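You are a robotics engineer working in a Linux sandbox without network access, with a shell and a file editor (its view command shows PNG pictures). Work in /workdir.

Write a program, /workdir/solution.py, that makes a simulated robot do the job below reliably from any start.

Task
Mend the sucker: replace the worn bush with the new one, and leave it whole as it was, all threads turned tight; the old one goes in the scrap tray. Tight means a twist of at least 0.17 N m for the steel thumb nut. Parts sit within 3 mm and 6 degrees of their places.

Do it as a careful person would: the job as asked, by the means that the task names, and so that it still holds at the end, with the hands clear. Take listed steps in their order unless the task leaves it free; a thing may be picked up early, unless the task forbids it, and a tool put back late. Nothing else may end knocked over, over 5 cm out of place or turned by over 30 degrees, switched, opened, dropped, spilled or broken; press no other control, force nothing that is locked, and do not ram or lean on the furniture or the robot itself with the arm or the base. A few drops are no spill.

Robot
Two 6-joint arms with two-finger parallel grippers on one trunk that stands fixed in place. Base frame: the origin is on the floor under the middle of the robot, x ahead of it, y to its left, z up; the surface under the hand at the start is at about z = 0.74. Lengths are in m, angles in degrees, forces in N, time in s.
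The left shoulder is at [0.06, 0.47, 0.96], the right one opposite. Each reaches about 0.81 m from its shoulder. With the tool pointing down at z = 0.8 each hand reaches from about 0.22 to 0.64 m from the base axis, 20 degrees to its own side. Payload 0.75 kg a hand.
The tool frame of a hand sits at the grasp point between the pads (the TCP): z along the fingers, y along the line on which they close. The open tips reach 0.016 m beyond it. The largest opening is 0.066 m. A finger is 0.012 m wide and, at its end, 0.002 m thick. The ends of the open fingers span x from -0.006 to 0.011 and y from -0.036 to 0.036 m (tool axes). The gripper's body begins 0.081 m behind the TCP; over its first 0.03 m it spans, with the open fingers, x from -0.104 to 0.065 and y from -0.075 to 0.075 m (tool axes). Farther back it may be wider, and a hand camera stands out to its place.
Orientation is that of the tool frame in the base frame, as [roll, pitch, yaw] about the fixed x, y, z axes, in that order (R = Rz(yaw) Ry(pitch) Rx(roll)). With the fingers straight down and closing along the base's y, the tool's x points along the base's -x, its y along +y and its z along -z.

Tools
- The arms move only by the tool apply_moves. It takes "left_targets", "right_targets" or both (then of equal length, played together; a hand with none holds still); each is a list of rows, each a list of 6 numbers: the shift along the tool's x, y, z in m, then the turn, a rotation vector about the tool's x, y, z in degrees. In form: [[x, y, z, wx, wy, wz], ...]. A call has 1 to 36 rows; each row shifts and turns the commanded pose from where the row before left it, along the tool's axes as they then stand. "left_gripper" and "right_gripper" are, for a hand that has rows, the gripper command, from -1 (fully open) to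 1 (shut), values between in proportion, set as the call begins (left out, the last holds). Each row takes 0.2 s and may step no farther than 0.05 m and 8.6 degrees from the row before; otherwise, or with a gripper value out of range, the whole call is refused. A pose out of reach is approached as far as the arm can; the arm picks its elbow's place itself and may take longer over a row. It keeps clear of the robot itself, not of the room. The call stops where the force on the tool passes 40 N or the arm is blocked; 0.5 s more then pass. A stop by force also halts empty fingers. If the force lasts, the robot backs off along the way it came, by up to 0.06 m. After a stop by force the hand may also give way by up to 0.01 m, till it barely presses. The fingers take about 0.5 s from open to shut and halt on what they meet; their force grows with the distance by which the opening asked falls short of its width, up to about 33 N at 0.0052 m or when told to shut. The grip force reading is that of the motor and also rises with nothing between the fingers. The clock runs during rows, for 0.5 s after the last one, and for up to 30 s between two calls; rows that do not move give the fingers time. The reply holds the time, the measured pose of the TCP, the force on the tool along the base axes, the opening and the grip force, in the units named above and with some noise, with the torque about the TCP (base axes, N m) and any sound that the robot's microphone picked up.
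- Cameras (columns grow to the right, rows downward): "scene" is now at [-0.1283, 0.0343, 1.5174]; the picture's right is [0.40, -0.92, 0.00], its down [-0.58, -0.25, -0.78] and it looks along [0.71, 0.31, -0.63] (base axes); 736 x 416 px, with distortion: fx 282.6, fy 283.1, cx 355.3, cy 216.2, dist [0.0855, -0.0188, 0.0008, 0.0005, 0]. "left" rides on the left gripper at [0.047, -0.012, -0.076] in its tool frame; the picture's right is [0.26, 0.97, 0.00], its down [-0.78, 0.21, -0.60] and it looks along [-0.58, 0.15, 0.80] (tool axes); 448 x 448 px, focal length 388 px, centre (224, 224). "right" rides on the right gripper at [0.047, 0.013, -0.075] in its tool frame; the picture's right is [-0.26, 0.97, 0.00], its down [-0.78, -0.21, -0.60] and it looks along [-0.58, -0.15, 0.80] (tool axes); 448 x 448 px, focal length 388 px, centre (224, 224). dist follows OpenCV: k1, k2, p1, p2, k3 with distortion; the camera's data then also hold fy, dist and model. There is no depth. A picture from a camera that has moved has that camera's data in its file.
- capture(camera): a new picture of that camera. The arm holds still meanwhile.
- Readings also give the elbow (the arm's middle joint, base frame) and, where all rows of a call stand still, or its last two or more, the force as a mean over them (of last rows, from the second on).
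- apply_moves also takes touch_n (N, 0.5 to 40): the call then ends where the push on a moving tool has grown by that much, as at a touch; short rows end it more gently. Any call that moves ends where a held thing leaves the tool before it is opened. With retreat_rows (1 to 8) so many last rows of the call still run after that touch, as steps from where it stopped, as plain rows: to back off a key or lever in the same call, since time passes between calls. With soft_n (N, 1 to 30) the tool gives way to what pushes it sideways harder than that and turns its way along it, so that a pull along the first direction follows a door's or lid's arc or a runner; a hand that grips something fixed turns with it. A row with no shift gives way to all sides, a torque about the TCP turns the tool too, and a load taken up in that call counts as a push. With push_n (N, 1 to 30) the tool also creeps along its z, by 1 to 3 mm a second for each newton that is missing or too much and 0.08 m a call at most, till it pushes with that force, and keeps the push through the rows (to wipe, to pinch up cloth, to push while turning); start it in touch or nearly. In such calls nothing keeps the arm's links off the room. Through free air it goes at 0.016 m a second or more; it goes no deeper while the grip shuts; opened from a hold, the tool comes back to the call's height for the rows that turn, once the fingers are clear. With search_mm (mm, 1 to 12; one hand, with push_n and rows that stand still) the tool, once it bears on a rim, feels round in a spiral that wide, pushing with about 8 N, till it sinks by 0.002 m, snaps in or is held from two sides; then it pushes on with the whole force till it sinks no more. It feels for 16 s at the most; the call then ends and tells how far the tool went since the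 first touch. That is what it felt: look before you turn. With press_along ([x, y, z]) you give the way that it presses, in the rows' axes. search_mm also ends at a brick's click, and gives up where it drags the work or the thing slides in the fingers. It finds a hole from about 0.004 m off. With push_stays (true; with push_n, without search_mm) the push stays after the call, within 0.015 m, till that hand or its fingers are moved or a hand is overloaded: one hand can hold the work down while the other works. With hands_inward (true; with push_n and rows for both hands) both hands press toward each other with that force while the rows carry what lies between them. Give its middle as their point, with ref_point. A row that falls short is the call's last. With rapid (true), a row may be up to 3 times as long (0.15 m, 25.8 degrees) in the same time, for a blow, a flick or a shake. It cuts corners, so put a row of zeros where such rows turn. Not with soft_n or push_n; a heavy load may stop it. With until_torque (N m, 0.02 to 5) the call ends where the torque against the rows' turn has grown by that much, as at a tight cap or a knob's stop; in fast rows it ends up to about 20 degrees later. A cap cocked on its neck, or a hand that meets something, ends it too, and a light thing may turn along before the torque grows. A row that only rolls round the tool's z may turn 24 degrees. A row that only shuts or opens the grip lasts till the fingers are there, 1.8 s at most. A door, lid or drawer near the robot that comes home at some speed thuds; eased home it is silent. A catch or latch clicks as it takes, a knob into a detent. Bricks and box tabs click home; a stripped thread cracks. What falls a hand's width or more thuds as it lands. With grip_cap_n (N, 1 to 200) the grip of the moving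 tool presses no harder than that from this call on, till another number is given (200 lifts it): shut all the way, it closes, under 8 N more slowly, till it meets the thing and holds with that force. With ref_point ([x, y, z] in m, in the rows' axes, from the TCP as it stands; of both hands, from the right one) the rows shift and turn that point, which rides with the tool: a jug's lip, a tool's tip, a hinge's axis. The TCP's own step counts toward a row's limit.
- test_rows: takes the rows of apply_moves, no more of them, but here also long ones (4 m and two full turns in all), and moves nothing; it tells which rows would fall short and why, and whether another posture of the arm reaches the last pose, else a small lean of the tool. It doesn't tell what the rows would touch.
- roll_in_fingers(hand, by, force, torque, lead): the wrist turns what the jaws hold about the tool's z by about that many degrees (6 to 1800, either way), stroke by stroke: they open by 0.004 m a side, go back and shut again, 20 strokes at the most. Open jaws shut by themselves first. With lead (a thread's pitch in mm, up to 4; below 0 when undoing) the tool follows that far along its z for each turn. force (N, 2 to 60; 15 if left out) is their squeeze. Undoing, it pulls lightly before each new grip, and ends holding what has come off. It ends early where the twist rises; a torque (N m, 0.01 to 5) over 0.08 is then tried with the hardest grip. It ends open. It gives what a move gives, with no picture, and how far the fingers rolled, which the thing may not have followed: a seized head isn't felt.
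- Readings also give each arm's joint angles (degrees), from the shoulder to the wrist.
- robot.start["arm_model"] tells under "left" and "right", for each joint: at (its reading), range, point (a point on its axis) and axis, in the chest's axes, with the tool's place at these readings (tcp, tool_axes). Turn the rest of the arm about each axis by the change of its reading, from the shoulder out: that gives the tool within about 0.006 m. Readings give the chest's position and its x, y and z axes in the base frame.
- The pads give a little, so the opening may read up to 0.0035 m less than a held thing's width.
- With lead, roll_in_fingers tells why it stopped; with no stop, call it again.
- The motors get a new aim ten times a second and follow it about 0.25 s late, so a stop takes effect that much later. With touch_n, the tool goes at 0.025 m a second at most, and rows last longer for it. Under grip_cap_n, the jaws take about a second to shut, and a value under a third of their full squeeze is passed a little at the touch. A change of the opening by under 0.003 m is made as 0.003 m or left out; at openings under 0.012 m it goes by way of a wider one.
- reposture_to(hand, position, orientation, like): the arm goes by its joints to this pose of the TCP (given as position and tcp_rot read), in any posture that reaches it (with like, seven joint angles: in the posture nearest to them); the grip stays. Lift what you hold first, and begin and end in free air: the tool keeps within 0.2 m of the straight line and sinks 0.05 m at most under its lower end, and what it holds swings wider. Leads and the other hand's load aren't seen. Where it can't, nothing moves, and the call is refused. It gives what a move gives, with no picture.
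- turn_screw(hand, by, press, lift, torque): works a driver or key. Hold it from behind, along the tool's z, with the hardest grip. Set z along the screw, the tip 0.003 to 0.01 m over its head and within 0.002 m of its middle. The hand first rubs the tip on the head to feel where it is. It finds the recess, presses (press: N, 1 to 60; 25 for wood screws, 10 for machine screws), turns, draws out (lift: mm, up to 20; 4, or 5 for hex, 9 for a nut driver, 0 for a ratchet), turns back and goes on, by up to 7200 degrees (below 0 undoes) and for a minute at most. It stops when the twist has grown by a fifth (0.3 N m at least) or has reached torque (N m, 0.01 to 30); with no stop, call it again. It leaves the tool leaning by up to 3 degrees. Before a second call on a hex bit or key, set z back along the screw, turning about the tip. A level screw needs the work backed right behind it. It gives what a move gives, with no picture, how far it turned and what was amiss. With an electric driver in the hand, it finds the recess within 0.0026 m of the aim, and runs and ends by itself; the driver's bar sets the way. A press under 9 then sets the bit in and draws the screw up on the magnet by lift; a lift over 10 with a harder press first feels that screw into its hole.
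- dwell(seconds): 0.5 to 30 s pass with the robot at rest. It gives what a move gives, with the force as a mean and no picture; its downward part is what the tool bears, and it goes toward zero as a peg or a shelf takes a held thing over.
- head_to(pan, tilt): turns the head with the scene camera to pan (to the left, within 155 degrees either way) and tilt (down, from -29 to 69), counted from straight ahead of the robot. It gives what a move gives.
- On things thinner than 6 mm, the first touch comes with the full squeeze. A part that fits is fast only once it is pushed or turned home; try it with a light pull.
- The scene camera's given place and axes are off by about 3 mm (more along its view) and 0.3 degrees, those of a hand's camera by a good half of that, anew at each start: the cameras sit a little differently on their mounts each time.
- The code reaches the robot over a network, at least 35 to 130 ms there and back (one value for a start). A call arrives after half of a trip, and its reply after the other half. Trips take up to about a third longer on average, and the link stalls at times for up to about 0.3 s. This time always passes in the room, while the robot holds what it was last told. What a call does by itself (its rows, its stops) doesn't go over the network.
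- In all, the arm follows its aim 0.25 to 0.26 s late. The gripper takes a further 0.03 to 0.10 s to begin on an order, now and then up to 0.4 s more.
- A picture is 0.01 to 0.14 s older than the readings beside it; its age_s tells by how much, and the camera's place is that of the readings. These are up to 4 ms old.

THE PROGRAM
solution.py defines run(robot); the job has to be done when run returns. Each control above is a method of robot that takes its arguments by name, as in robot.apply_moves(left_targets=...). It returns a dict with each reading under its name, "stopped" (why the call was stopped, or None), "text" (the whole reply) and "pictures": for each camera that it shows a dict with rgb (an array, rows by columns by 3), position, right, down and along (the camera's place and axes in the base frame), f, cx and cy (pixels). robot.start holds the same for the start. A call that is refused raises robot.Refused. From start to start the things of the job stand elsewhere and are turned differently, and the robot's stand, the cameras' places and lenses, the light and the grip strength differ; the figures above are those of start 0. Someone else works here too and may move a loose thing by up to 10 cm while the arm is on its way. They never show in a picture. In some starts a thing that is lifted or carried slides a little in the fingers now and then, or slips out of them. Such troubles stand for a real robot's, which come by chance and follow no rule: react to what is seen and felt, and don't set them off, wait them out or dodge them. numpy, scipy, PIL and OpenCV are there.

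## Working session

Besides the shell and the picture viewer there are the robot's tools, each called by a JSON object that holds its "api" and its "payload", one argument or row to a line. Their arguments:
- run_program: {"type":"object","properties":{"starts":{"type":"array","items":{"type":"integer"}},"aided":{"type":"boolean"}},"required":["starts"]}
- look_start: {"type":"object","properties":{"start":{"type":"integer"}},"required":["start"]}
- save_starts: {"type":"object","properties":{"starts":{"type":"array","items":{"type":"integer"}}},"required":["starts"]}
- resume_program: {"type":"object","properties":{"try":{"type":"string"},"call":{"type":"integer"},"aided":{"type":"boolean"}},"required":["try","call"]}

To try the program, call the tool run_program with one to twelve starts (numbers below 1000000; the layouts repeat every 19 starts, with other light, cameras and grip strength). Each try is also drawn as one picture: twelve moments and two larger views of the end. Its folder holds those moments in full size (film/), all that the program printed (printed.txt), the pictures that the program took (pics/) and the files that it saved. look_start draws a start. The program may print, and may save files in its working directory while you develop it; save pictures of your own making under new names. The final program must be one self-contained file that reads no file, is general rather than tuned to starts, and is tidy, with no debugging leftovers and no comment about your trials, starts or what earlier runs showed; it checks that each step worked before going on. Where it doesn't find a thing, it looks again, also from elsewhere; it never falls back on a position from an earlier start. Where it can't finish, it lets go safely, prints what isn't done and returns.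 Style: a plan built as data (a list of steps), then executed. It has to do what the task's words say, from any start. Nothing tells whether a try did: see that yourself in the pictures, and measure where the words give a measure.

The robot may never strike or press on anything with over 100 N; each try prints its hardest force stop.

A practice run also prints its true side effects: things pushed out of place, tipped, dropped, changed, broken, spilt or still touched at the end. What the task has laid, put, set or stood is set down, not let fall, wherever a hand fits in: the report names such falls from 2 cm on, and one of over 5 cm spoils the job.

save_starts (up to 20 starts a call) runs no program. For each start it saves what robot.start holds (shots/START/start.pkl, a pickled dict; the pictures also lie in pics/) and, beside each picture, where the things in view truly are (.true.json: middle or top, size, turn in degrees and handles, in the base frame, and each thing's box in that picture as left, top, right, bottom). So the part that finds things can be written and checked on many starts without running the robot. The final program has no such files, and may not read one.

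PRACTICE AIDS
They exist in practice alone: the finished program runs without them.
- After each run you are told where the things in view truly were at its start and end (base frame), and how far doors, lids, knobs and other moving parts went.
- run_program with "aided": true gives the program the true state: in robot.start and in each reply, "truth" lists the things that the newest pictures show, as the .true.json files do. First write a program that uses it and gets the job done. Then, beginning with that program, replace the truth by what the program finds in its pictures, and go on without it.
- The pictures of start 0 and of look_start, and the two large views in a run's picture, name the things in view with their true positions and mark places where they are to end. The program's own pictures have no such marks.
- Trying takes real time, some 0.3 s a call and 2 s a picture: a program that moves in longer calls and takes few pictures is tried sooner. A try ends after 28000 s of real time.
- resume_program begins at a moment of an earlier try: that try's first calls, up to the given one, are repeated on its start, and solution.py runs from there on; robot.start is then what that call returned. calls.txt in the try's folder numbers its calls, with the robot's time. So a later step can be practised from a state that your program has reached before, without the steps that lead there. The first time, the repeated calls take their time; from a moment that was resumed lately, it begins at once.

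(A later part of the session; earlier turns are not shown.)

```bash
cd /workdir && cat src/p2_vision.py src/p2b_scene.py
```

```text
# ---------------------------------------------------------------- fitting shapes to a picture

RAY_STEPS = np.cumsum(np.linspace(0.5, 3.5, 64))


def camera_pose(picture):
    axes = np.array([picture["right"], picture["down"], picture["along"]]).T
    return pose(Rotation.from_matrix(axes).as_matrix(), 1000 * np.array(picture["position"]))


class Fit:
    """Where a thing lies in the camera's frame, the share of its edges found, and how sure it is."""

    def __init__(self, frame, score=0.0, count=0, information=np.zeros((6, 6))):
        self.frame, self.score, self.count, self.information = frame, score, count, information


class View:
    """One picture of a hand camera."""

    def __init__(self, picture):
        self.rgb = picture["rgb"]
        self.f, self.centre = picture["f"], np.array([picture["cx"], picture["cy"]]) - 0.5
        self.smooth = cv2.GaussianBlur(self.rgb.astype(np.float32), (0, 0), 0.7)
        self.hidden = np.zeros(self.rgb.shape[:2], np.uint8)
        self.camera = camera_pose(picture)
        self.maps = None

    def project(self, points):
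        return points[..., :2] / points[..., 2:] * self.f + self.centre

    def hide_fingers(self, tool, width):
        for side in (-1, 1):
            corners = self.project(apply(tool, finger_corners(width, side))).astype(np.int32)
            cv2.fillConvexPoly(self.hidden, cv2.convexHull(corners), 1)
        self.hidden = cv2.dilate(self.hidden, np.ones((7, 7), np.uint8))

    def unblocked(self, points, solids):
        """Which points (camera frame) are in the picture, with no finger or solid before them."""
        pixels = self.project(points)
        ok = (points[:, 2] > 20) & (pixels > 4).all(1) & (pixels < np.array(self.hidden.shape[::-1]) - 5).all(1)
        ok[ok] = self.hidden[pixels[ok, 1].astype(int), pixels[ok, 0].astype(int)] == 0
        seen = points[ok]
        rays = seen[:, None] * np.maximum(1 - RAY_STEPS / np.linalg.norm(seen, axis=1)[:, None], 0.05)[..., None]
        free = np.ones(len(seen), bool)
        for shapes, frame in solids:
            local = apply(inv(frame), rays)
            for shape in shapes:
                free &= ~shape.inside(local).any(1)
        ok[ok] = free
        return ok

    def edges(self, group, frame, others=()):
        """The visible edges of a group of (shapes, place in the group) that lies at frame."""
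        rows = []
        for shapes, place in group:
            eye = inv(frame @ place)[:3, 3]
            own = np.vstack([edge for shape in shapes for edge in shape.edges(eye)])
            rows.append(np.c_[apply(place, own[:, :3]), own[:, 3:] @ place[:3, :3].T])
        rows = np.vstack(rows)
        solids = [(shapes, frame @ place) for shapes, place in group] + list(others)
        return rows[self.unblocked(apply(frame, rows[:, :3]), solids)]

    def across(self, edges, frame):
        """Edge points in the camera's frame, their pixels, and the unit normals in the picture."""
        points = apply(frame, edges[:, :3])
        pixels = self.project(points)
        along = self.project(points + 0.1 * edges[:, 3:] @ frame[:3, :3].T) - pixels
        along /= np.linalg.norm(along, axis=1)[:, None] + 1e-12
        return points, pixels, np.c_[-along[:, 1], along[:, 0]]

    def steps_across(self, pixels, normals, reach):
        """Offsets along the normals at which the colour steps, and the weight (0 to 1) of each."""
        s = np.arange(-reach - 1.5, reach + 1.6, 0.5)
        profile = 0
        for k in (-1.2, 0, 1.2):
            at = (pixels + k * normals[:, ::-1] * [1, -1])[:, None] + s[:, None] * normals[:, None]
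            at = at.astype(np.float32)
            profile = profile + cv2.remap(self.smooth, at[..., 0], at[..., 1], cv2.INTER_CUBIC,
                                          borderMode=cv2.BORDER_REPLICATE) / 3
        slope = np.linalg.norm(profile[:, 2:] - profile[:, :-2], axis=2) / np.sqrt(3)
        a, b, c = slope[:, :-2], slope[:, 1:-1], slope[:, 2:]
        peak = (b > a) & (b >= c) & (b > 2)
        offsets = s[2:-2] + peak * 0.25 * (a - c) / np.minimum(a - 2 * b + c, -1e-6)
        return offsets, peak * b ** 2 / (b ** 2 + 30)

    def refine(self, edges, frame, prior, stiffness, about, scales):
        """Pull the edges onto the picture's, at ever finer scales, against a spring to the prior."""
        for scale in scales:
            points, pixels, normals = self.across(edges, frame)
            offsets, strength = self.steps_across(pixels, normals, max(2, int(2 * scale + 0.5)))
            by_point = np.c_[normals * self.f, -(normals * (pixels - self.centre)).sum(1)] / points[:, 2:]
            by_point = by_point @ frame[:3, :3]
            jacobian = np.c_[by_point, np.cross(edges[:, :3] - about, by_point)]
            moved = inv(prior) @ frame
            stretch = np.r_[apply(moved, about) - about, logm(moved[:3, :3])]
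            step = np.zeros(6)
            for _ in range(4):
                weights = strength * np.exp(-0.5 * ((offsets - (jacobian @ step)[:, None]) / scale) ** 2)
                total = weights.sum(1) + 1e-9
                trust = total / (total + 0.25) / (4 * max(scale, 1.0) ** 2)
                information = jacobian.T @ (jacobian * trust[:, None])
                pull = jacobian.T @ (trust * (weights * offsets).sum(1) / total)
                step = np.linalg.solve(information + stiffness, pull - stiffness @ stretch)
            frame = frame @ twist(step, about)
        return Fit(frame, weights.max(1).mean(), len(edges), information)

    def edge_maps(self):
        """Blurred maps of edge strength for twelve directions."""
        if self.maps is None:
            gx, gy = (cv2.Sobel(self.smooth, cv2.CV_32F, *d) / 8 for d in ((1, 0), (0, 1)))
            power = (gx ** 2 + gy ** 2).mean(2)
            self.maps = []
            for a in np.arange(12) * np.pi / 12:
                share = ((gx * np.cos(a) + gy * np.sin(a)) ** 2).mean(2) / (power + 1e-3)
                strength = (share ** 4 * power / (power + 12) * (self.hidden == 0)).astype(np.float32)
                self.maps.append(cv2.GaussianBlur(strength, (0, 0), 2) - cv2.GaussianBlur(strength, (0, 0), 12))
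        return self.maps

    def best_shift(self, edges, frame, reach):
        """The merit and the size of the shift in the picture that lays the edges best."""
        _, pixels, normals = self.across(edges, frame)
        maps = np.pad(self.edge_maps(), ((0, 0), (reach, reach), (reach, reach)))
        bins = np.round(np.arctan2(normals[:, 1], normals[:, 0]) / (np.pi / 12)).astype(int) % 12
        merit = np.zeros((reach + 1, reach + 1))
        for (x, y), k in zip(np.round(pixels).astype(int), bins):
            if 0 <= x < self.hidden.shape[1] and 0 <= y < self.hidden.shape[0]:
                merit += maps[k, y:y + 2 * reach + 1:2, x:x + 2 * reach + 1:2]
        row, column = np.unravel_index(merit.argmax(), merit.shape)
        return merit.max(), 2 * np.array([column, row]) - reach

    def guesses(self, edges, frame, about, reach, swing):
        """Likely poses round frame: nearer, farther, rolled, and shifted by up to reach pixels."""
        middle = apply(frame, about)
        sight = middle / np.linalg.norm(middle)
        found = []
        for roll in (-4, 0, 4) if swing else (0,):
            for far in (-0.1, -0.05, 0, 0.05, 0.1) if swing else (0,):
                trial = twist(np.r_[middle * far, np.radians(roll) * sight], middle) @ frame
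                merit, by = self.best_shift(edges[::1 + len(edges) // 400], trial, reach)
                ray = np.r_[(self.project(middle) + by - self.centre) / self.f, 1]
                found.append((merit, pose(expm(np.cross(sight, ray / np.linalg.norm(ray)))) @ trial))
        return [trial for _, trial in sorted(found, key=lambda pair: -pair[0])[:4]]

    def fit(self, group, prior, spread, about, others=(), reach=0, swing=False):
        """Find a group near its prior pose; spread is that pose's covariance about a point of it."""
        stiffness, about = np.linalg.inv(spread), np.array(about, float)
        edges = self.edges(group, prior, others)
        best = Fit(prior)
        if len(edges) < 20:
            return best
        for frame in [prior] + (self.guesses(edges, prior, about, reach, swing) if reach else []):
            found = Fit(frame)
            for scales in ((5, 4, 3, 2) if swing else (3, 2), (2, 1.5, 1, 1, 0.7, 0.7)):
                edges = self.edges(group, found.frame, others)
                found = self.refine(edges, found.frame, prior, stiffness, about, scales) \
                    if len(edges) >= 20 else Fit(frame)
            if found.score * np.sqrt(found.count) > 1.02 * best.score * np.sqrt(best.count):
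                best = found
        return best


def spread_of(shifts, turns):
    return np.diag(np.r_[shifts, np.radians(turns)] ** 2)



# ---------------------------------------------------------------- the scene camera

class Scene:
    """One picture of the scene camera, resampled as maps of level planes."""

    CELL = 3.0
    GRID = np.stack(np.meshgrid(np.arange(120, 900, CELL), np.arange(-450, 700, CELL), indexing="ij"), -1)

    def __init__(self, picture):
        self.rgb, self.camera = picture["rgb"], camera_pose(picture)
        self.lens = np.array([[picture["f"], 0, picture["cx"] - 0.5],
                              [0, picture.get("fy", picture["f"]), picture["cy"] - 0.5], [0, 0, 1]])
        self.distortion = np.array(picture.get("dist", np.zeros(5)), float)

    def colours(self, points):
        """The colours seen at a two-dimensional array of points."""
        seen = apply(inv(self.camera), points.reshape(-1, 3))
        pixels = cv2.projectPoints(seen, np.zeros(3), np.zeros(3), self.lens, self.distortion)[0]
        pixels = pixels.reshape(*points.shape[:2], 2).astype(np.float32)
        return cv2.remap(self.rgb, pixels[..., 0], pixels[..., 1], cv2.INTER_LINEAR)

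    def plane(self, height):
        return self.colours(np.dstack([self.GRID, np.full(self.GRID.shape[:2], TABLE + height)]))

    def patches(self, colour, height, least, most):
        """The points of each patch of a colour whose area on a plane lies between two bounds."""
        count, labels, stats, _ = cv2.connectedComponentsWithStats(colour(self.plane(height)).astype(np.uint8))
        return [self.GRID[labels == k] for k in range(1, count) if least < stats[k, 4] * self.CELL ** 2 < most]

    def suckers(self):
        """Likely poses of the sucker, the best first: a red cup over a blue plate."""
        plate = np.array([(x, y, z) for x in range(-56, 57, 8) for y, z in ((-19, 63), (-15, 68), (15, 68))], float)
        beside = np.array([(x, y, 66) for x in range(-56, 57, 16) for y in (-32, 30)] +
                          [(x, y, 66) for x in (-68, 68) for y in range(-16, 17, 8)], float)
        found = []
        for cup in self.patches(red, 112, 300, 2500):
            places = [yawed(yaw, [*cup.mean(0) + (x, y), TABLE])
                      for yaw in range(-180, 0, 2) for x in (-6, -3, 0, 3, 6) for y in (-6, -3, 0, 3, 6)]
            inner, outer = (np.clip(-sum(ratios(self.colours(np.array([apply(p, points) for p in places])))), 0, 1)
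                            for points in (plate, beside))
            merit = inner.mean(1) - outer.mean(1)
            found.append((merit.max(), places[merit.argmax()]))
        return [place for merit, place in sorted(found, key=lambda pair: -pair[0]) if merit > 0.1]

    def trays(self):
        """Places of red patches of the scrap tray's size, the largest first."""
        patches = sorted(self.patches(red, 14, 6000, 25000), key=len, reverse=True)
        middles = [cv2.minAreaRect(patch.astype(np.float32))[0] for patch in patches]
        return [shift(x, y, TABLE) for x, y in middles]

    def bushes(self):
        return [shift(*patch.mean(0), TABLE) for patch in self.patches(brass, 20, 250, 2200)]

    def room(self):
        """For each cell of the grid, how far the bare bench reaches round it."""
        logs = np.log(cv2.medianBlur(self.plane(0), 5).astype(np.float32) + 8)
        smooth = np.linalg.norm([cv2.Sobel(logs, cv2.CV_32F, *d) / 8 for d in ((1, 0), (0, 1))], axis=(0, 3)) < 0.045
        count, labels = cv2.connectedComponents(smooth.astype(np.uint8), connectivity=4)
        ahead = (np.abs(self.GRID - [400, 150]) < [130, 250]).all(2) & smooth
        bench = labels == np.bincount(labels[ahead], minlength=1).argmax()
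        count, labels, stats, _ = cv2.connectedComponentsWithStats((~bench).astype(np.uint8))
        bench |= stats[labels, 4] < 30
        return cv2.distanceTransform(np.pad(bench, 1).astype(np.uint8), cv2.DIST_L2, 5)[1:-1, 1:-1] * self.CELL
```

```bash
cd /workdir && cat src/p3_arm.py
```

```text
# ---------------------------------------------------------------- the arm

JOINTS = [0, 1, 3, 4, 5, 6]
FULL_OPENING = 66.0
TRAVEL_HEIGHT = TABLE + 170
SAG = np.radians([0, -0.2, 0.2, -0.4, 0, 0.2])
LARGEST_LAG = np.radians([0.7, 8, 8, 1.6, 1.0, 2.5])
DEAD_ZONE = np.radians([0.04, 0.05, 0.08, 0.15, 0.12, 0.3])
STIFFNESS = 1000 * np.array([43, 265, 227, 10.6, 37, 10.4])
LOCAL_ERROR = spread_of([1.0] * 3, [0.3] * 3)
MOVE_ERROR = spread_of([0.3] * 3, [0.1] * 3)


class Chain:
    """The arm's kinematics, as its motors read."""

    def __init__(self, start, side):
        model = start["arm_model"][side]
        chest = pose(np.array(start["chest axes"]).T, 1000 * np.array(start["chest position"]))
        self.home = np.radians(model["at"])[JOINTS]
        self.limits = np.radians(model["range"])[JOINTS]
        self.points = apply(chest, 1000 * np.array(model["point"])[JOINTS])
        axes = np.array(model["axis"])[JOINTS] @ chest[:3, :3].T
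        self.axes = axes / np.linalg.norm(axes, axis=1)[:, None]
        self.tool = chest @ pose(Rotation.from_matrix(np.array(model["tool_axes"]).T).as_matrix(),
                                 1000 * np.array(model["tcp"]))
        self.shoulder = self.points[1]
        self.wrist = apply(inv(self.tool), self.points[4])
        self.length = np.linalg.norm(self.points[2] - self.shoulder) + np.linalg.norm(self.points[4] - self.points[2])

    def forward(self, angles):
        """The tool's pose and its Jacobian."""
        frame, axes, points = np.eye(4), [], []
        for axis, point, turn in zip(self.axes, self.points, angles - self.home):
            axes.append(frame[:3, :3] @ axis)
            points.append(apply(frame, point))
            frame = frame @ twist(np.r_[0, 0, 0, axis * turn], point)
        frame = frame @ self.tool
        return frame, np.vstack([np.cross(axes, frame[:3, 3] - points).T, np.transpose(axes)])

    def inverse(self, target, angles):
        scale = np.r_[1, 1, 1, 300, 300, 300]
        for _ in range(40):
            frame, jacobian = self.forward(angles)
            miss, jacobian = gap(target, frame) * scale, jacobian * scale[:, None]
            if np.abs(miss).max() < 0.005:
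                break
            step = np.linalg.solve(jacobian.T @ jacobian + np.eye(6), jacobian.T @ miss)
            angles = angles + step * min(1, 0.3 / np.abs(step).max())
        return angles

    def spare(self, tool):
        """By how much the wrist could go farther out before the arm is stretched."""
        arm = apply(tool, self.wrist) - self.shoulder
        distance = np.linalg.norm(arm)
        bend = max(np.radians(7), np.radians(11.5) - np.arcsin(arm[2] / distance))
        return self.length * np.cos(bend) - distance

    def within_reach(self, tool):
        """The pose itself, or the pose drawn in toward the shoulder till the arm reaches it."""
        inward = (self.shoulder - apply(tool, self.wrist)) * [1, 1, 0]
        for _ in range(4):
            tool = shift(*inward / np.linalg.norm(inward) * max(0, -self.spare(tool))) @ tool
        return tool


class Arm:
    """One arm. Poses given to it and told by it are true ones, as far as its camera has shown.

    The error of its readings is kept in a Kalman filter: an offset of each joint, a misplacement
    of the world about `anchor`, and a rest that holds only near the last picture.
    """

    def __init__(self, robot, side):
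        self.robot, self.side = robot, side
        self.chain = Chain(robot.start, side)
        self.take(robot.start)
        self.command = self.read
        self.opening = FULL_OPENING
        self.free_effort = {1: 16.0, -1: -3.0}
        self.anchor, self.last_seen = np.zeros(3), self.read
        self.error = np.zeros(18)
        self.spread = np.diag(np.r_[np.full(6, np.radians(2)), 6, 6, 3, np.radians([0.3, 0.3, 3]),
                                    np.sqrt(np.diag(LOCAL_ERROR))] ** 2)
        self.mount = inv(self.read) @ camera_pose(robot.start["pictures"][side])

    def take(self, reply):
        self.reply = reply
        turn = Rotation.from_euler("xyz", reply[self.side + "_tcp_rot"], degrees=True)
        self.read = pose(turn.as_matrix(), 1000 * np.array(reply[self.side + "_position"]))
        self.angles = self.chain.inverse(self.read, np.radians(reply[self.side + "_joint angles"])[JOINTS])
        self.width = 1000 * reply[self.side + "_gripper_width"]

    # -- readings and truth

    def nearness(self, read):
        step = gap(read, self.last_seen)
        return np.exp(-(np.linalg.norm(step[:3]) + 150 * np.linalg.norm(step[3:])) / 200)

    def sensitivity(self, read):
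        """How the filter's state moves the tool at a read pose."""
        jacobian = self.chain.forward(self.chain.inverse(self.chain.within_reach(read), self.angles))[1]
        world = np.eye(6)
        world[:3, 3:] = -cross_matrix(read[:3, 3] - self.anchor)
        return np.hstack([jacobian, world, self.nearness(read) * np.eye(6)])

    @property
    def tool(self):
        return nudged(self.read, self.sensitivity(self.read) @ self.error)

    def reading_for(self, tool):
        read = tool
        for _ in range(2):
            read = nudged(tool, -self.sensitivity(read) @ self.error)
        return read

    def doubt(self):
        """Move the filter on to the present pose; gives the covariance of the tool's pose."""
        keep = np.r_[np.ones(12), np.full(6, self.nearness(self.read))]
        self.error, self.spread = self.error * keep, self.spread * np.outer(keep, keep)
        self.spread[12:, 12:] += (1 - keep[-1] ** 2) * LOCAL_ERROR + MOVE_ERROR
        self.last_seen = self.read
        h = self.sensitivity(self.read)
        return h @ self.spread @ h.T

    def learn(self, tool, information):
        """Take in a tool pose that was fitted with the filter's own prediction as its prior."""
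        h = self.sensitivity(self.read)
        prior = h @ self.spread @ h.T
        gain = self.spread @ h.T @ np.linalg.inv(prior)
        self.error = self.error + gain @ (gap(tool, self.read) - h @ self.error)
        self.spread = self.spread - gain @ (prior - np.linalg.inv(np.linalg.inv(prior) + information)) @ gain.T

    def look(self):
        view = View(self.robot.capture(camera=self.side)["pictures"][self.side])
        view.hide_fingers(inv(self.mount), self.width)
        view.camera = self.tool @ self.mount
        return view

    def find_mount(self):
        """Correct the camera's place on the hand by where it sees the open fingers."""
        view = View(self.robot.capture(camera=self.side)["pictures"][self.side])
        found = view.fit([([finger_outline(self.width)], np.eye(4))], inv(self.mount),
                         spread_of([2, 2, 2], [0.05] * 3), (0, 0, 10), reach=24, swing=True)
        if found.score > 0.6:
            self.mount = inv(found.frame)
        return found.score > 0.6

    # -- moving

    def send(self, commands, opening=None, **options):
        """Play command poses, one a row; an early stop leaves the command where the hand is."""
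        for first in range(0, len(commands), 36):
            rows = []
            for command in commands[first:first + 36]:
                step = inv(self.command) @ command
                rows.append([*(step[:3, 3] / 1000).tolist(), *np.degrees(logm(step[:3, :3])).tolist()])
                self.command = command
            if opening is not None:
                self.opening = float(np.clip(opening, 0, FULL_OPENING))
                options[self.side + "_gripper"] = 1 - 2 * self.opening / FULL_OPENING
            self.take(self.robot.apply_moves(**{self.side + "_targets": rows}, **options))
            if self.reply["stopped"] or "push_n" in options or "out of reach" in self.reply["text"]:
                self.command = self.read
            if self.reply["stopped"]:
                return False
        return True

    def straight(self, start, end, stride):
        step = gap(end, start)
        n = int(np.ceil(max(np.linalg.norm(step[:3]) / stride, np.degrees(np.linalg.norm(step[3:])) / 7, 0.1)))
        return [self.chain.within_reach(nudged(start, step * (k + 1) / n)) for k in range(n)]

    def command_for(self, tool):
        read = self.chain.within_reach(self.reading_for(tool))
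        return self.chain.forward(self.chain.inverse(read, self.angles) - SAG)[0]

    def move(self, tool, stride=15, **options):
        """Go straight to a pose, to within what the joints' friction leaves."""
        return self.send(self.straight(self.command, self.command_for(tool), stride), **options)

    def move_by(self, x=0.0, y=0.0, z=0.0, stride=10, **options):
        return self.send(self.straight(self.command, shift(x, y, z) @ self.command, stride), **options)

    def travel(self, tool, height=TRAVEL_HEIGHT, **options):
        """Go up, across above everything, and down to a pose."""
        end = self.command_for(tool)
        lift = height - (self.tool[2, 3] - self.read[2, 3])
        tops = [shift(z=max(0, lift - c[2, 3])) @ c for c in (self.command, end)]
        rows = self.straight(self.command, tops[0], 20)
        tops = [self.chain.within_reach(top) for top in tops]
        a, b = (self.chain.inverse(top, self.angles) for top in tops)
        step = gap(tops[1], tops[0])
        n = 1 + int(max(np.linalg.norm(step[:3]) / 25, np.degrees(np.abs(b - a).max()) / 4,
                        np.degrees(np.linalg.norm(step[3:])) / 5))
        for k in range(1, n + 1):
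            row = self.chain.forward(a + (b - a) * k / n)[0]
            rows.append(self.chain.within_reach(shift(z=max(0, lift - row[2, 3])) @ row))
        rows += self.straight(shift(z=tops[1][2, 3] - end[2, 3]) @ end, end, 15)
        if not self.send(rows, **options):
            raise Trouble(f"the {self.side} hand was stopped on its way: {self.reply['stopped']}")

    def grip(self, opening, rows=3, **options):
        self.send([self.command] * rows, opening, **options)

    def miss(self, tool, point):
        """How far a point that rides with the tool is from where the pose would put it."""
        return apply(tool, point) - apply(self.tool, point)

    def bearing(self, point=PADS):
        """The joint offsets with which the hand pulls a point straight up with one newton."""
        frame, jacobian = self.chain.forward(self.angles)
        return jacobian.T @ np.r_[UP, np.cross(frame[:3, :3] @ point, UP)] / STIFFNESS

    def aims(self):
        return self.chain.inverse(self.command, self.angles)

    def effort(self):
        """The upward pull, in newtons, that the shoulder spends on its friction and on the work."""
        return (self.aims() + SAG - self.angles)[1] / self.bearing()[1]

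    def angles_for(self, tool):
        return self.chain.inverse(self.chain.within_reach(self.reading_for(tool)), self.angles)

    def drive(self, aims, rows=1, wait=0, **options):
        """Take the command to these joint angles, after so many rows of standing still."""
        start = self.aims()
        rows = max(rows, int(np.ceil(np.max(np.degrees(np.abs(aims - start)) / [2, 2, 3, 4, 4, 8]))))
        path = [self.chain.forward(start + (aims - start) * (k + 1) / rows)[0] for k in range(rows)]
        return self.send([self.command] * wait + path, **options)

    def roll(self, degrees, wait=0, stride=23, **options):
        """Roll the hand; positive is clockwise as seen from above."""
        n = int(np.ceil(abs(degrees) / stride))
        rows = [self.command @ yawed(degrees * (k + 1) / n) for k in range(n)]
        return self.send([self.command] * wait + rows, **options)

    def relax(self, effort=4.0):
        """Take the strain out of all joints."""
        self.drive(self.angles - SAG + effort * self.bearing())

    def held_back(self, aims):
        """Aims with the weak joints kept near where they are, so that nothing is forced sideways."""
        return np.clip(aims, self.angles - SAG - LARGEST_LAG, self.angles - SAG + LARGEST_LAG)

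    def settle(self, tool, point=PADS, level=0.8, tries=12):
        """Work a point of the hand onto the upright through its place in a pose.

        The fine work is left to the two wrist joints, each pushed on a little till it slips.
        """
        for _ in range(tries):
            miss = self.miss(tool, point)
            if np.hypot(*miss[:2]) <= level:
                return True
            aims = self.aims()
            if np.hypot(*miss[:2]) > 2.5:
                aims += 0.8 * (self.angles_for(shift(z=-miss[2]) @ tool) - self.angles)
            else:
                jacobian = self.chain.forward(self.angles)[1][:2, 3:5]
                need = np.linalg.solve(jacobian, miss[:2])
                wanted = np.abs(need) * np.linalg.norm(jacobian, axis=0) > 0.65 * level
                aims[3:5] += wanted * np.sign(need) * np.maximum(0.7 * np.abs(need), np.radians(0.12))
            self.drive(self.held_back(aims))
        return False

    def creep(self, tool, point=PADS, force=5.0, stride=3.0, wiggle=0.0, steer=0.6, near=0.6):
        """Work straight up or down to a pose with at most this force beyond the arm's friction.

        Gives the distance that is left. A wiggle of the wrist keeps a sliding part from jamming.
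        """
        way = np.sign(self.miss(tool, point)[2])
        free = self.free_effort[way]
        aims = self.aims()
        if way * (free - self.effort()) > 3:
            aims += (free - 1.5 * way - self.effort()) * self.bearing(point)
        progress, turned, idle = stride, 0.0, 0
        for _ in range(int(2 * abs(self.miss(tool, point)[2]) / stride + force) + 20):
            left = way * self.miss(tool, point)[2]
            if left <= near or idle >= 2:
                break
            here = shift(z=-way * left) @ tool
            step = min(stride, left)
            rest = self.angles_for(here)
            ahead = self.angles_for(shift(z=way * step) @ here) - rest
            share = np.clip(progress / step, 0, 1)
            room = force - way * (self.effort() - free)
            astray = rest - self.angles
            astray[5] += turned
            aims += steer * astray * (np.abs(astray) > DEAD_ZONE)
            aims = self.held_back(aims) + ahead * share + way * min(1.3 * step * (1 - share), room) * self.bearing(point)
            swing = -np.radians(wiggle) * (np.sign(turned) or 1) - turned
            aims[5], turned = aims[5] + swing, turned + swing
            if not self.drive(aims, 1 + int(step / 3.1)):
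                break
            progress = left - way * self.miss(tool, point)[2]
            idle = idle + 1 if room < 1 and progress < 0.3 else 0
            if progress > 0.6 * step and way * (self.effort() - free) < 0:
                free = self.effort()
        if turned:
            self.roll(np.degrees(turned))
        return way * self.miss(tool, point)[2]
```

```bash
cd /workdir && cat src/x_job0.py src/x1.py src/dev.py dl.py
```

```text
class Job:
    def __init__(self, robot):
        self.robot = robot
        self.arms = {side: Arm(robot, side) for side in ("left", "right")}
        self.arm = self.arms["left"]
        self.parts = make_parts()
        self.held = None
        self.hold = None
        th={t['name']:t for t in robot.start['truth'] if 'centre' in t}
        t=th['blue cover plate']
        self.sucker=yawed(t['yaw'],[1000*t['centre'][0],1000*t['centre'][1],TABLE])
        for a in self.arms.values(): a.anchor=self.sucker[:3,3]
        for p in self.parts.values(): p.place=self.sucker@p.seat
        t=th['new bush'];self.parts['new bush'].place=shift(1000*t['centre'][0],1000*t['centre'][1],TABLE)

    def group(self):
        return [(BODY, np.eye(4))] + [(p.shapes, p.seat) for p in self.parts.values() if p.seated]

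    def sight(self, reach=8, swing=False):
        arm = self.arm
        doubt = arm.doubt()
        view = arm.look()
        others = []
        if self.held:
            others = [(self.held.shapes, inv(arm.mount) @ self.hold)]
        axes = np.kron(np.eye(2), self.sucker[:3, :3])
        before=arm.tool
        found = view.fit(self.group(), inv(view.camera) @ self.sucker, axes.T @ doubt @ axes,
                         apply(inv(self.sucker), arm.tool[:3, 3]), others, reach, swing)
        if found.score > 0.3 and found.count > 100:
            arm.learn(self.sucker @ inv(found.frame) @ inv(arm.mount), axes @ found.information @ axes.T)
            view.camera = arm.tool @ arm.mount
        g=gap(arm.tool,before)
        print('  sight',round(found.score,2),found.count,'corr',np.round(g[:3],1),np.round(np.degrees(g[3:]),1))
        return view

    def see_held(self, view):
        arm, part = self.arm, self.held
        found = view.fit([(part.shapes, np.eye(4))], inv(arm.mount) @ self.hold, spread_of([2, 1, 2], [3, 5, 2]),
                         UP * part.grip_height, [(s, inv(view.camera) @ self.sucker @ p) for s, p in self.group()], reach=16)
        new = arm.mount @ found.frame
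        d=inv(self.hold)@new
        print('  held',round(found.score,2),found.count,'moved',np.round(apply(d,UP*part.grip_height)-UP*part.grip_height,1),np.round(np.degrees(logm(d[:3,:3])),1))
        if found.score>0.35: self.hold=new

    def state(self,msg,part=None):
        a=self.arm;t=inv(self.sucker)@a.tool
        s=f"{msg}: tip {np.round(apply(t,np.array([0,0,12.])),1)} yaw {wrap(yaw_of(t)+180):.0f} {np.round(np.degrees(a.angles-a.aims()-SAG),1)} eff {a.effort():.1f} w {a.width:.1f} g {a.reply['left_grip_force']} F {a.reply['left_ft_force']} Tz {a.reply['left_torque'][2]} {a.reply['stopped'] or ''} {a.reply.get('heard') or ''}"
        print(s)
    def truth(self,*names):
        for t in DEV['truth'] or []:
            if 'centre' in t and any(n in t['name'] for n in names):
                print('     true',t['name'],np.round(apply(inv(self.sucker),1000*np.array(t['centre']))),'foot',round(t['foot_top_z'][0]*1000-740),'yaw',t['yaw'],'tilt',t['tilt'])

    def tool_at(self,place,yaw,hold=None):
        return yawed(yaw,place[:3,3])@inv(self.hold if hold is None else hold)

    def take(self,part,yaw,lean,pad_x=2.,shut=True,gape=16):
        arm=self.arm
        hold=part.hold(lean,pad_x);tool=self.tool_at(part.place,yaw,hold)
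        arm.travel(shift(z=25)@tool,opening=part.width+gape)
        self.sight()
        arm.move(shift(z=4)@tool,stride=8);arm.settle(shift(z=2)@tool,level=1,height=2.5)
        self.sight(0)
        n=DEV['n'];ok=arm.settle(tool,height=1.2);self.state(f'settled {ok} {DEV["n"]-n}')
        self.hold=hold
        if shut:
            arm.grip(0,rows=4);self.state('gripped')
            self.held=part;part.seated=False
            self.see_held(self.sight(0))

    def park(self,part,x,y,yaw):
        arm=self.arm
        place=yawed(yaw,apply(self.sucker,np.array([x,y,0.])));tool=self.tool_at(place,yaw)
        arm.travel(shift(z=15)@tool);self.see_held(self.sight())
        tool=self.tool_at(place,yaw)
        arm.settle(shift(z=5)@tool,level=2,height=2)
        for i in range(8):
            z=arm.tool[2,3];arm.move_by(z=-1.5);self.state('   lower')
            if z-arm.tool[2,3]<0.5 and arm.tool[2,3]<tool[2,3]+2.5: break
        self.state('down')
        arm.grip(part.width+14);self.held=None;part.place=place
        arm.move_by(z=50);self.sight();self.truth(part.name.split()[-1])

RESUME=('012','bush gripped')
def verbose(J):
    d=Arm.drive
    def drive(s,*a,**k):
        r=d(s,*a,**k);J.state('    d');return r
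    Arm.drive=drive
def run(robot):
    J=Job(robot);restore(J);arm=J.arm;P=J.parts;verbose(J)
    sy=yaw_of(J.sucker)+90
    tool=arm.tool
    for h in (20,45,80):
        print('left',arm.creep(shift(z=h)@tool,force=20,stride=4,wiggle=8));arm.look();J.truth('worn','piston')
    J.see_held(J.sight())
    bush=P['worn bush'];place=yawed(sy-60,apply(J.sucker,np.array([60,-110,0.])));tool=J.tool_at(place,sy-60)
    arm.travel(shift(z=15)@tool);J.see_held(J.sight());tool=J.tool_at(place,sy-60)
    print('left',arm.creep(shift(z=-5)@tool,force=4));arm.grip(50);J.held=None;arm.move_by(z=50);arm.look();J.truth('worn')
    mark(J,'bare')
    for yaw,back,z in((sy-15,30,150),(sy-60,30,135),(sy+40,30,135)):
        arm.travel(yawed(yaw,J.sucker[:3,3])@pose(leaning(0),[-back,0,z]),opening=66);J.sight()
    J.truth('piston')
    tool=yawed(sy-30,J.sucker[:3,3])@shift(z=105)@pose(leaning(0))@shift(-2,0,-12)
    arm.travel(shift(z=25)@tool,opening=30);J.sight()
    arm.creep(tool);arm.grip(0);J.state('grip')
    print('left',arm.creep(shift(z=-14)@tool,force=15,wiggle=8));arm.look();J.truth('piston')
    arm.relax();arm.grip(30);arm.move_by(z=40);J.sight();J.truth('piston')
    mark(J,'pressed')

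import pickle as _pickle, time as _time, copy as _copy, glob as _glob
np.set_printoptions(suppress=True, linewidth=200, precision=2)
DEV = dict(n=0, truth=None, log=[], fits=[], pics=[], marks={}, base=None)
def extra(reply):
    return ' | '.join(l for l in reply['text'].split('\n') if not l.startswith(('left_','right_','chest','head','clock','left joints','right joints')))
class _Robot:
    def __init__(s, r, start): s._r = r; s.start = start; s.Refused = r.Refused
    def __getattr__(s, name):
        f = getattr(s._r, name)
        def call(**kw):
            DEV['n'] += 1
            r = f(**kw)
            if r.get('truth') and r.get('pictures'): DEV['truth'] = r['truth']
            DEV['log'].append((DEV['n'], name, kw, {k: v for k, v in r.items() if k != 'pictures'}))
            for cam, p in r.get('pictures', {}).items():
                DEV['pics'].append((DEV['n'], cam, {**p, 'rgb': cv2.imencode('.png', p['rgb'])[1]}))
            return r
        return call
_fit = View.fit
def _name(s):
    for k, v in globals().items():
        if v is s: return k
    return '?'
def _logged_fit(self, group, prior, spread, about, others=(), reach=0, swing=False):
    found = _fit(self, group, prior, spread, about, others, reach, swing)
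    DEV['fits'].append(dict(n=DEV['pics'][-1][0] if DEV['pics'] else 0, group=[(_name(s), p) for s, p in group], others=[(_name(s), p) for s, p in others],
        prior=prior, spread=spread, about=about, reach=reach, swing=swing, frame=found.frame, score=found.score, count=found.count, hidden=np.packbits(self.hidden), camera=self.camera))
    return found
View.fit = _logged_fit
def _plain(v):
    if isinstance(v, Part): return ('#part', v.name)
    if isinstance(v, Arm): return ('#arm', v.side)
    return _copy.deepcopy(v)
def mark(job, name):
    DEV['marks'][name] = dict(n=DEV['n'],
        job={k: _plain(v) for k, v in vars(job).items() if k not in ('robot', 'arms', 'parts')},
        arms={s: {k: _plain(v) for k, v in vars(a).items() if k not in ('robot', 'chain')} for s, a in job.arms.items()},
        parts={n: {k: _plain(v) for k, v in vars(p).items() if k in ('place', 'seated', 'grasp', 'turns', 'lift')} for n, p in job.parts.items()})
    print(f'== {name} @call {DEV["n"]}')
def restore(job):
    m = DEV['base']
    def live(v):
        if isinstance(v, tuple) and len(v) == 2 and isinstance(v[0], str):
            if v[0] == '#part': return job.parts[v[1]]
            if v[0] == '#arm': return job.arms[v[1]]
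        return v
    for k, v in m['job'].items(): setattr(job, k, live(v))
    for s, d in m['arms'].items():
        for k, v in d.items(): setattr(job.arms[s], k, live(v))
    for n, d in m['parts'].items():
        for k, v in d.items(): setattr(job.parts[n], k, live(v))
_run = run
def run(robot):
    t = _time.time()
    start = robot.start
    if 'arm_model' not in start or start.get('clock', 0) > 0.5:
        old = _pickle.load(open(_glob.glob(f'/workdir/runs/{RESUME[0]}_*/log.pkl')[0], 'rb'))
        start = old['start']; DEV['base'] = old['marks'][RESUME[1]]; DEV['n'] = DEV['base']['n']; DEV['from'] = RESUME[1]
    try: _run(_Robot(robot, start))
    finally:
        print('calls', DEV['n'], 'pictures', len(DEV['pics']), 'real', round(_time.time() - t))
        DEV['start'] = start
        _pickle.dump(DEV, open('log.pkl', 'wb'))
import pickle,sys,glob
exec(open('src/p1_shapes.py').read());exec(open('src/p1b_parts.py').read());exec(open('src/p2_vision.py').read());exec(open('src/p2b_scene.py').read());exec(open('src/p3_arm.py').read())
np.set_printoptions(suppress=True,linewidth=200,precision=2)
def load(run): return pickle.load(open(glob.glob(f'runs/{run}_*/log.pkl')[0],'rb'))
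def extra(reply): return ' | '.join(l for l in reply['text'].split('\n') if not l.startswith(('left_','right_','chest','head','clock','left joints','right joints')))
def rd(r,s='left'): return pose(Rotation.from_euler('xyz',r[s+'_tcp_rot'],degrees=True).as_matrix(),1000*np.array(r[s+'_position']))
def dump(run,a,b):
    D=load(run);c=rd(D['start']);ch=Chain(D['start'],'left')
    for n,name,kw,r in D['log']:
        c0=c
        for row in kw.get('left_targets',[]): c=c@pose(expm(np.radians(row[3:])),1000*np.array(row[:3]))
        if a<=n<=b and 'left_position' in r:
            q=ch.inverse(rd(r),np.radians(r['left_joint angles'])[JOINTS])
            print(n,name[:5],len(kw.get('left_targets',[])),'dcmd',np.round(c[:3,3]-c0[:3,3],1),'read',rd(r)[:3,3],'lag',np.round(np.degrees(q-ch.inverse(c,q)),1),'F',r['left_ft_force'],r['left_gripper_width'],extra(r)[:150])
def picture(D,n):
    p=[p for k,c,p in D['pics'] if k==n][0]
    return {**p,'rgb':cv2.imdecode(p['rgb'],1)}
```

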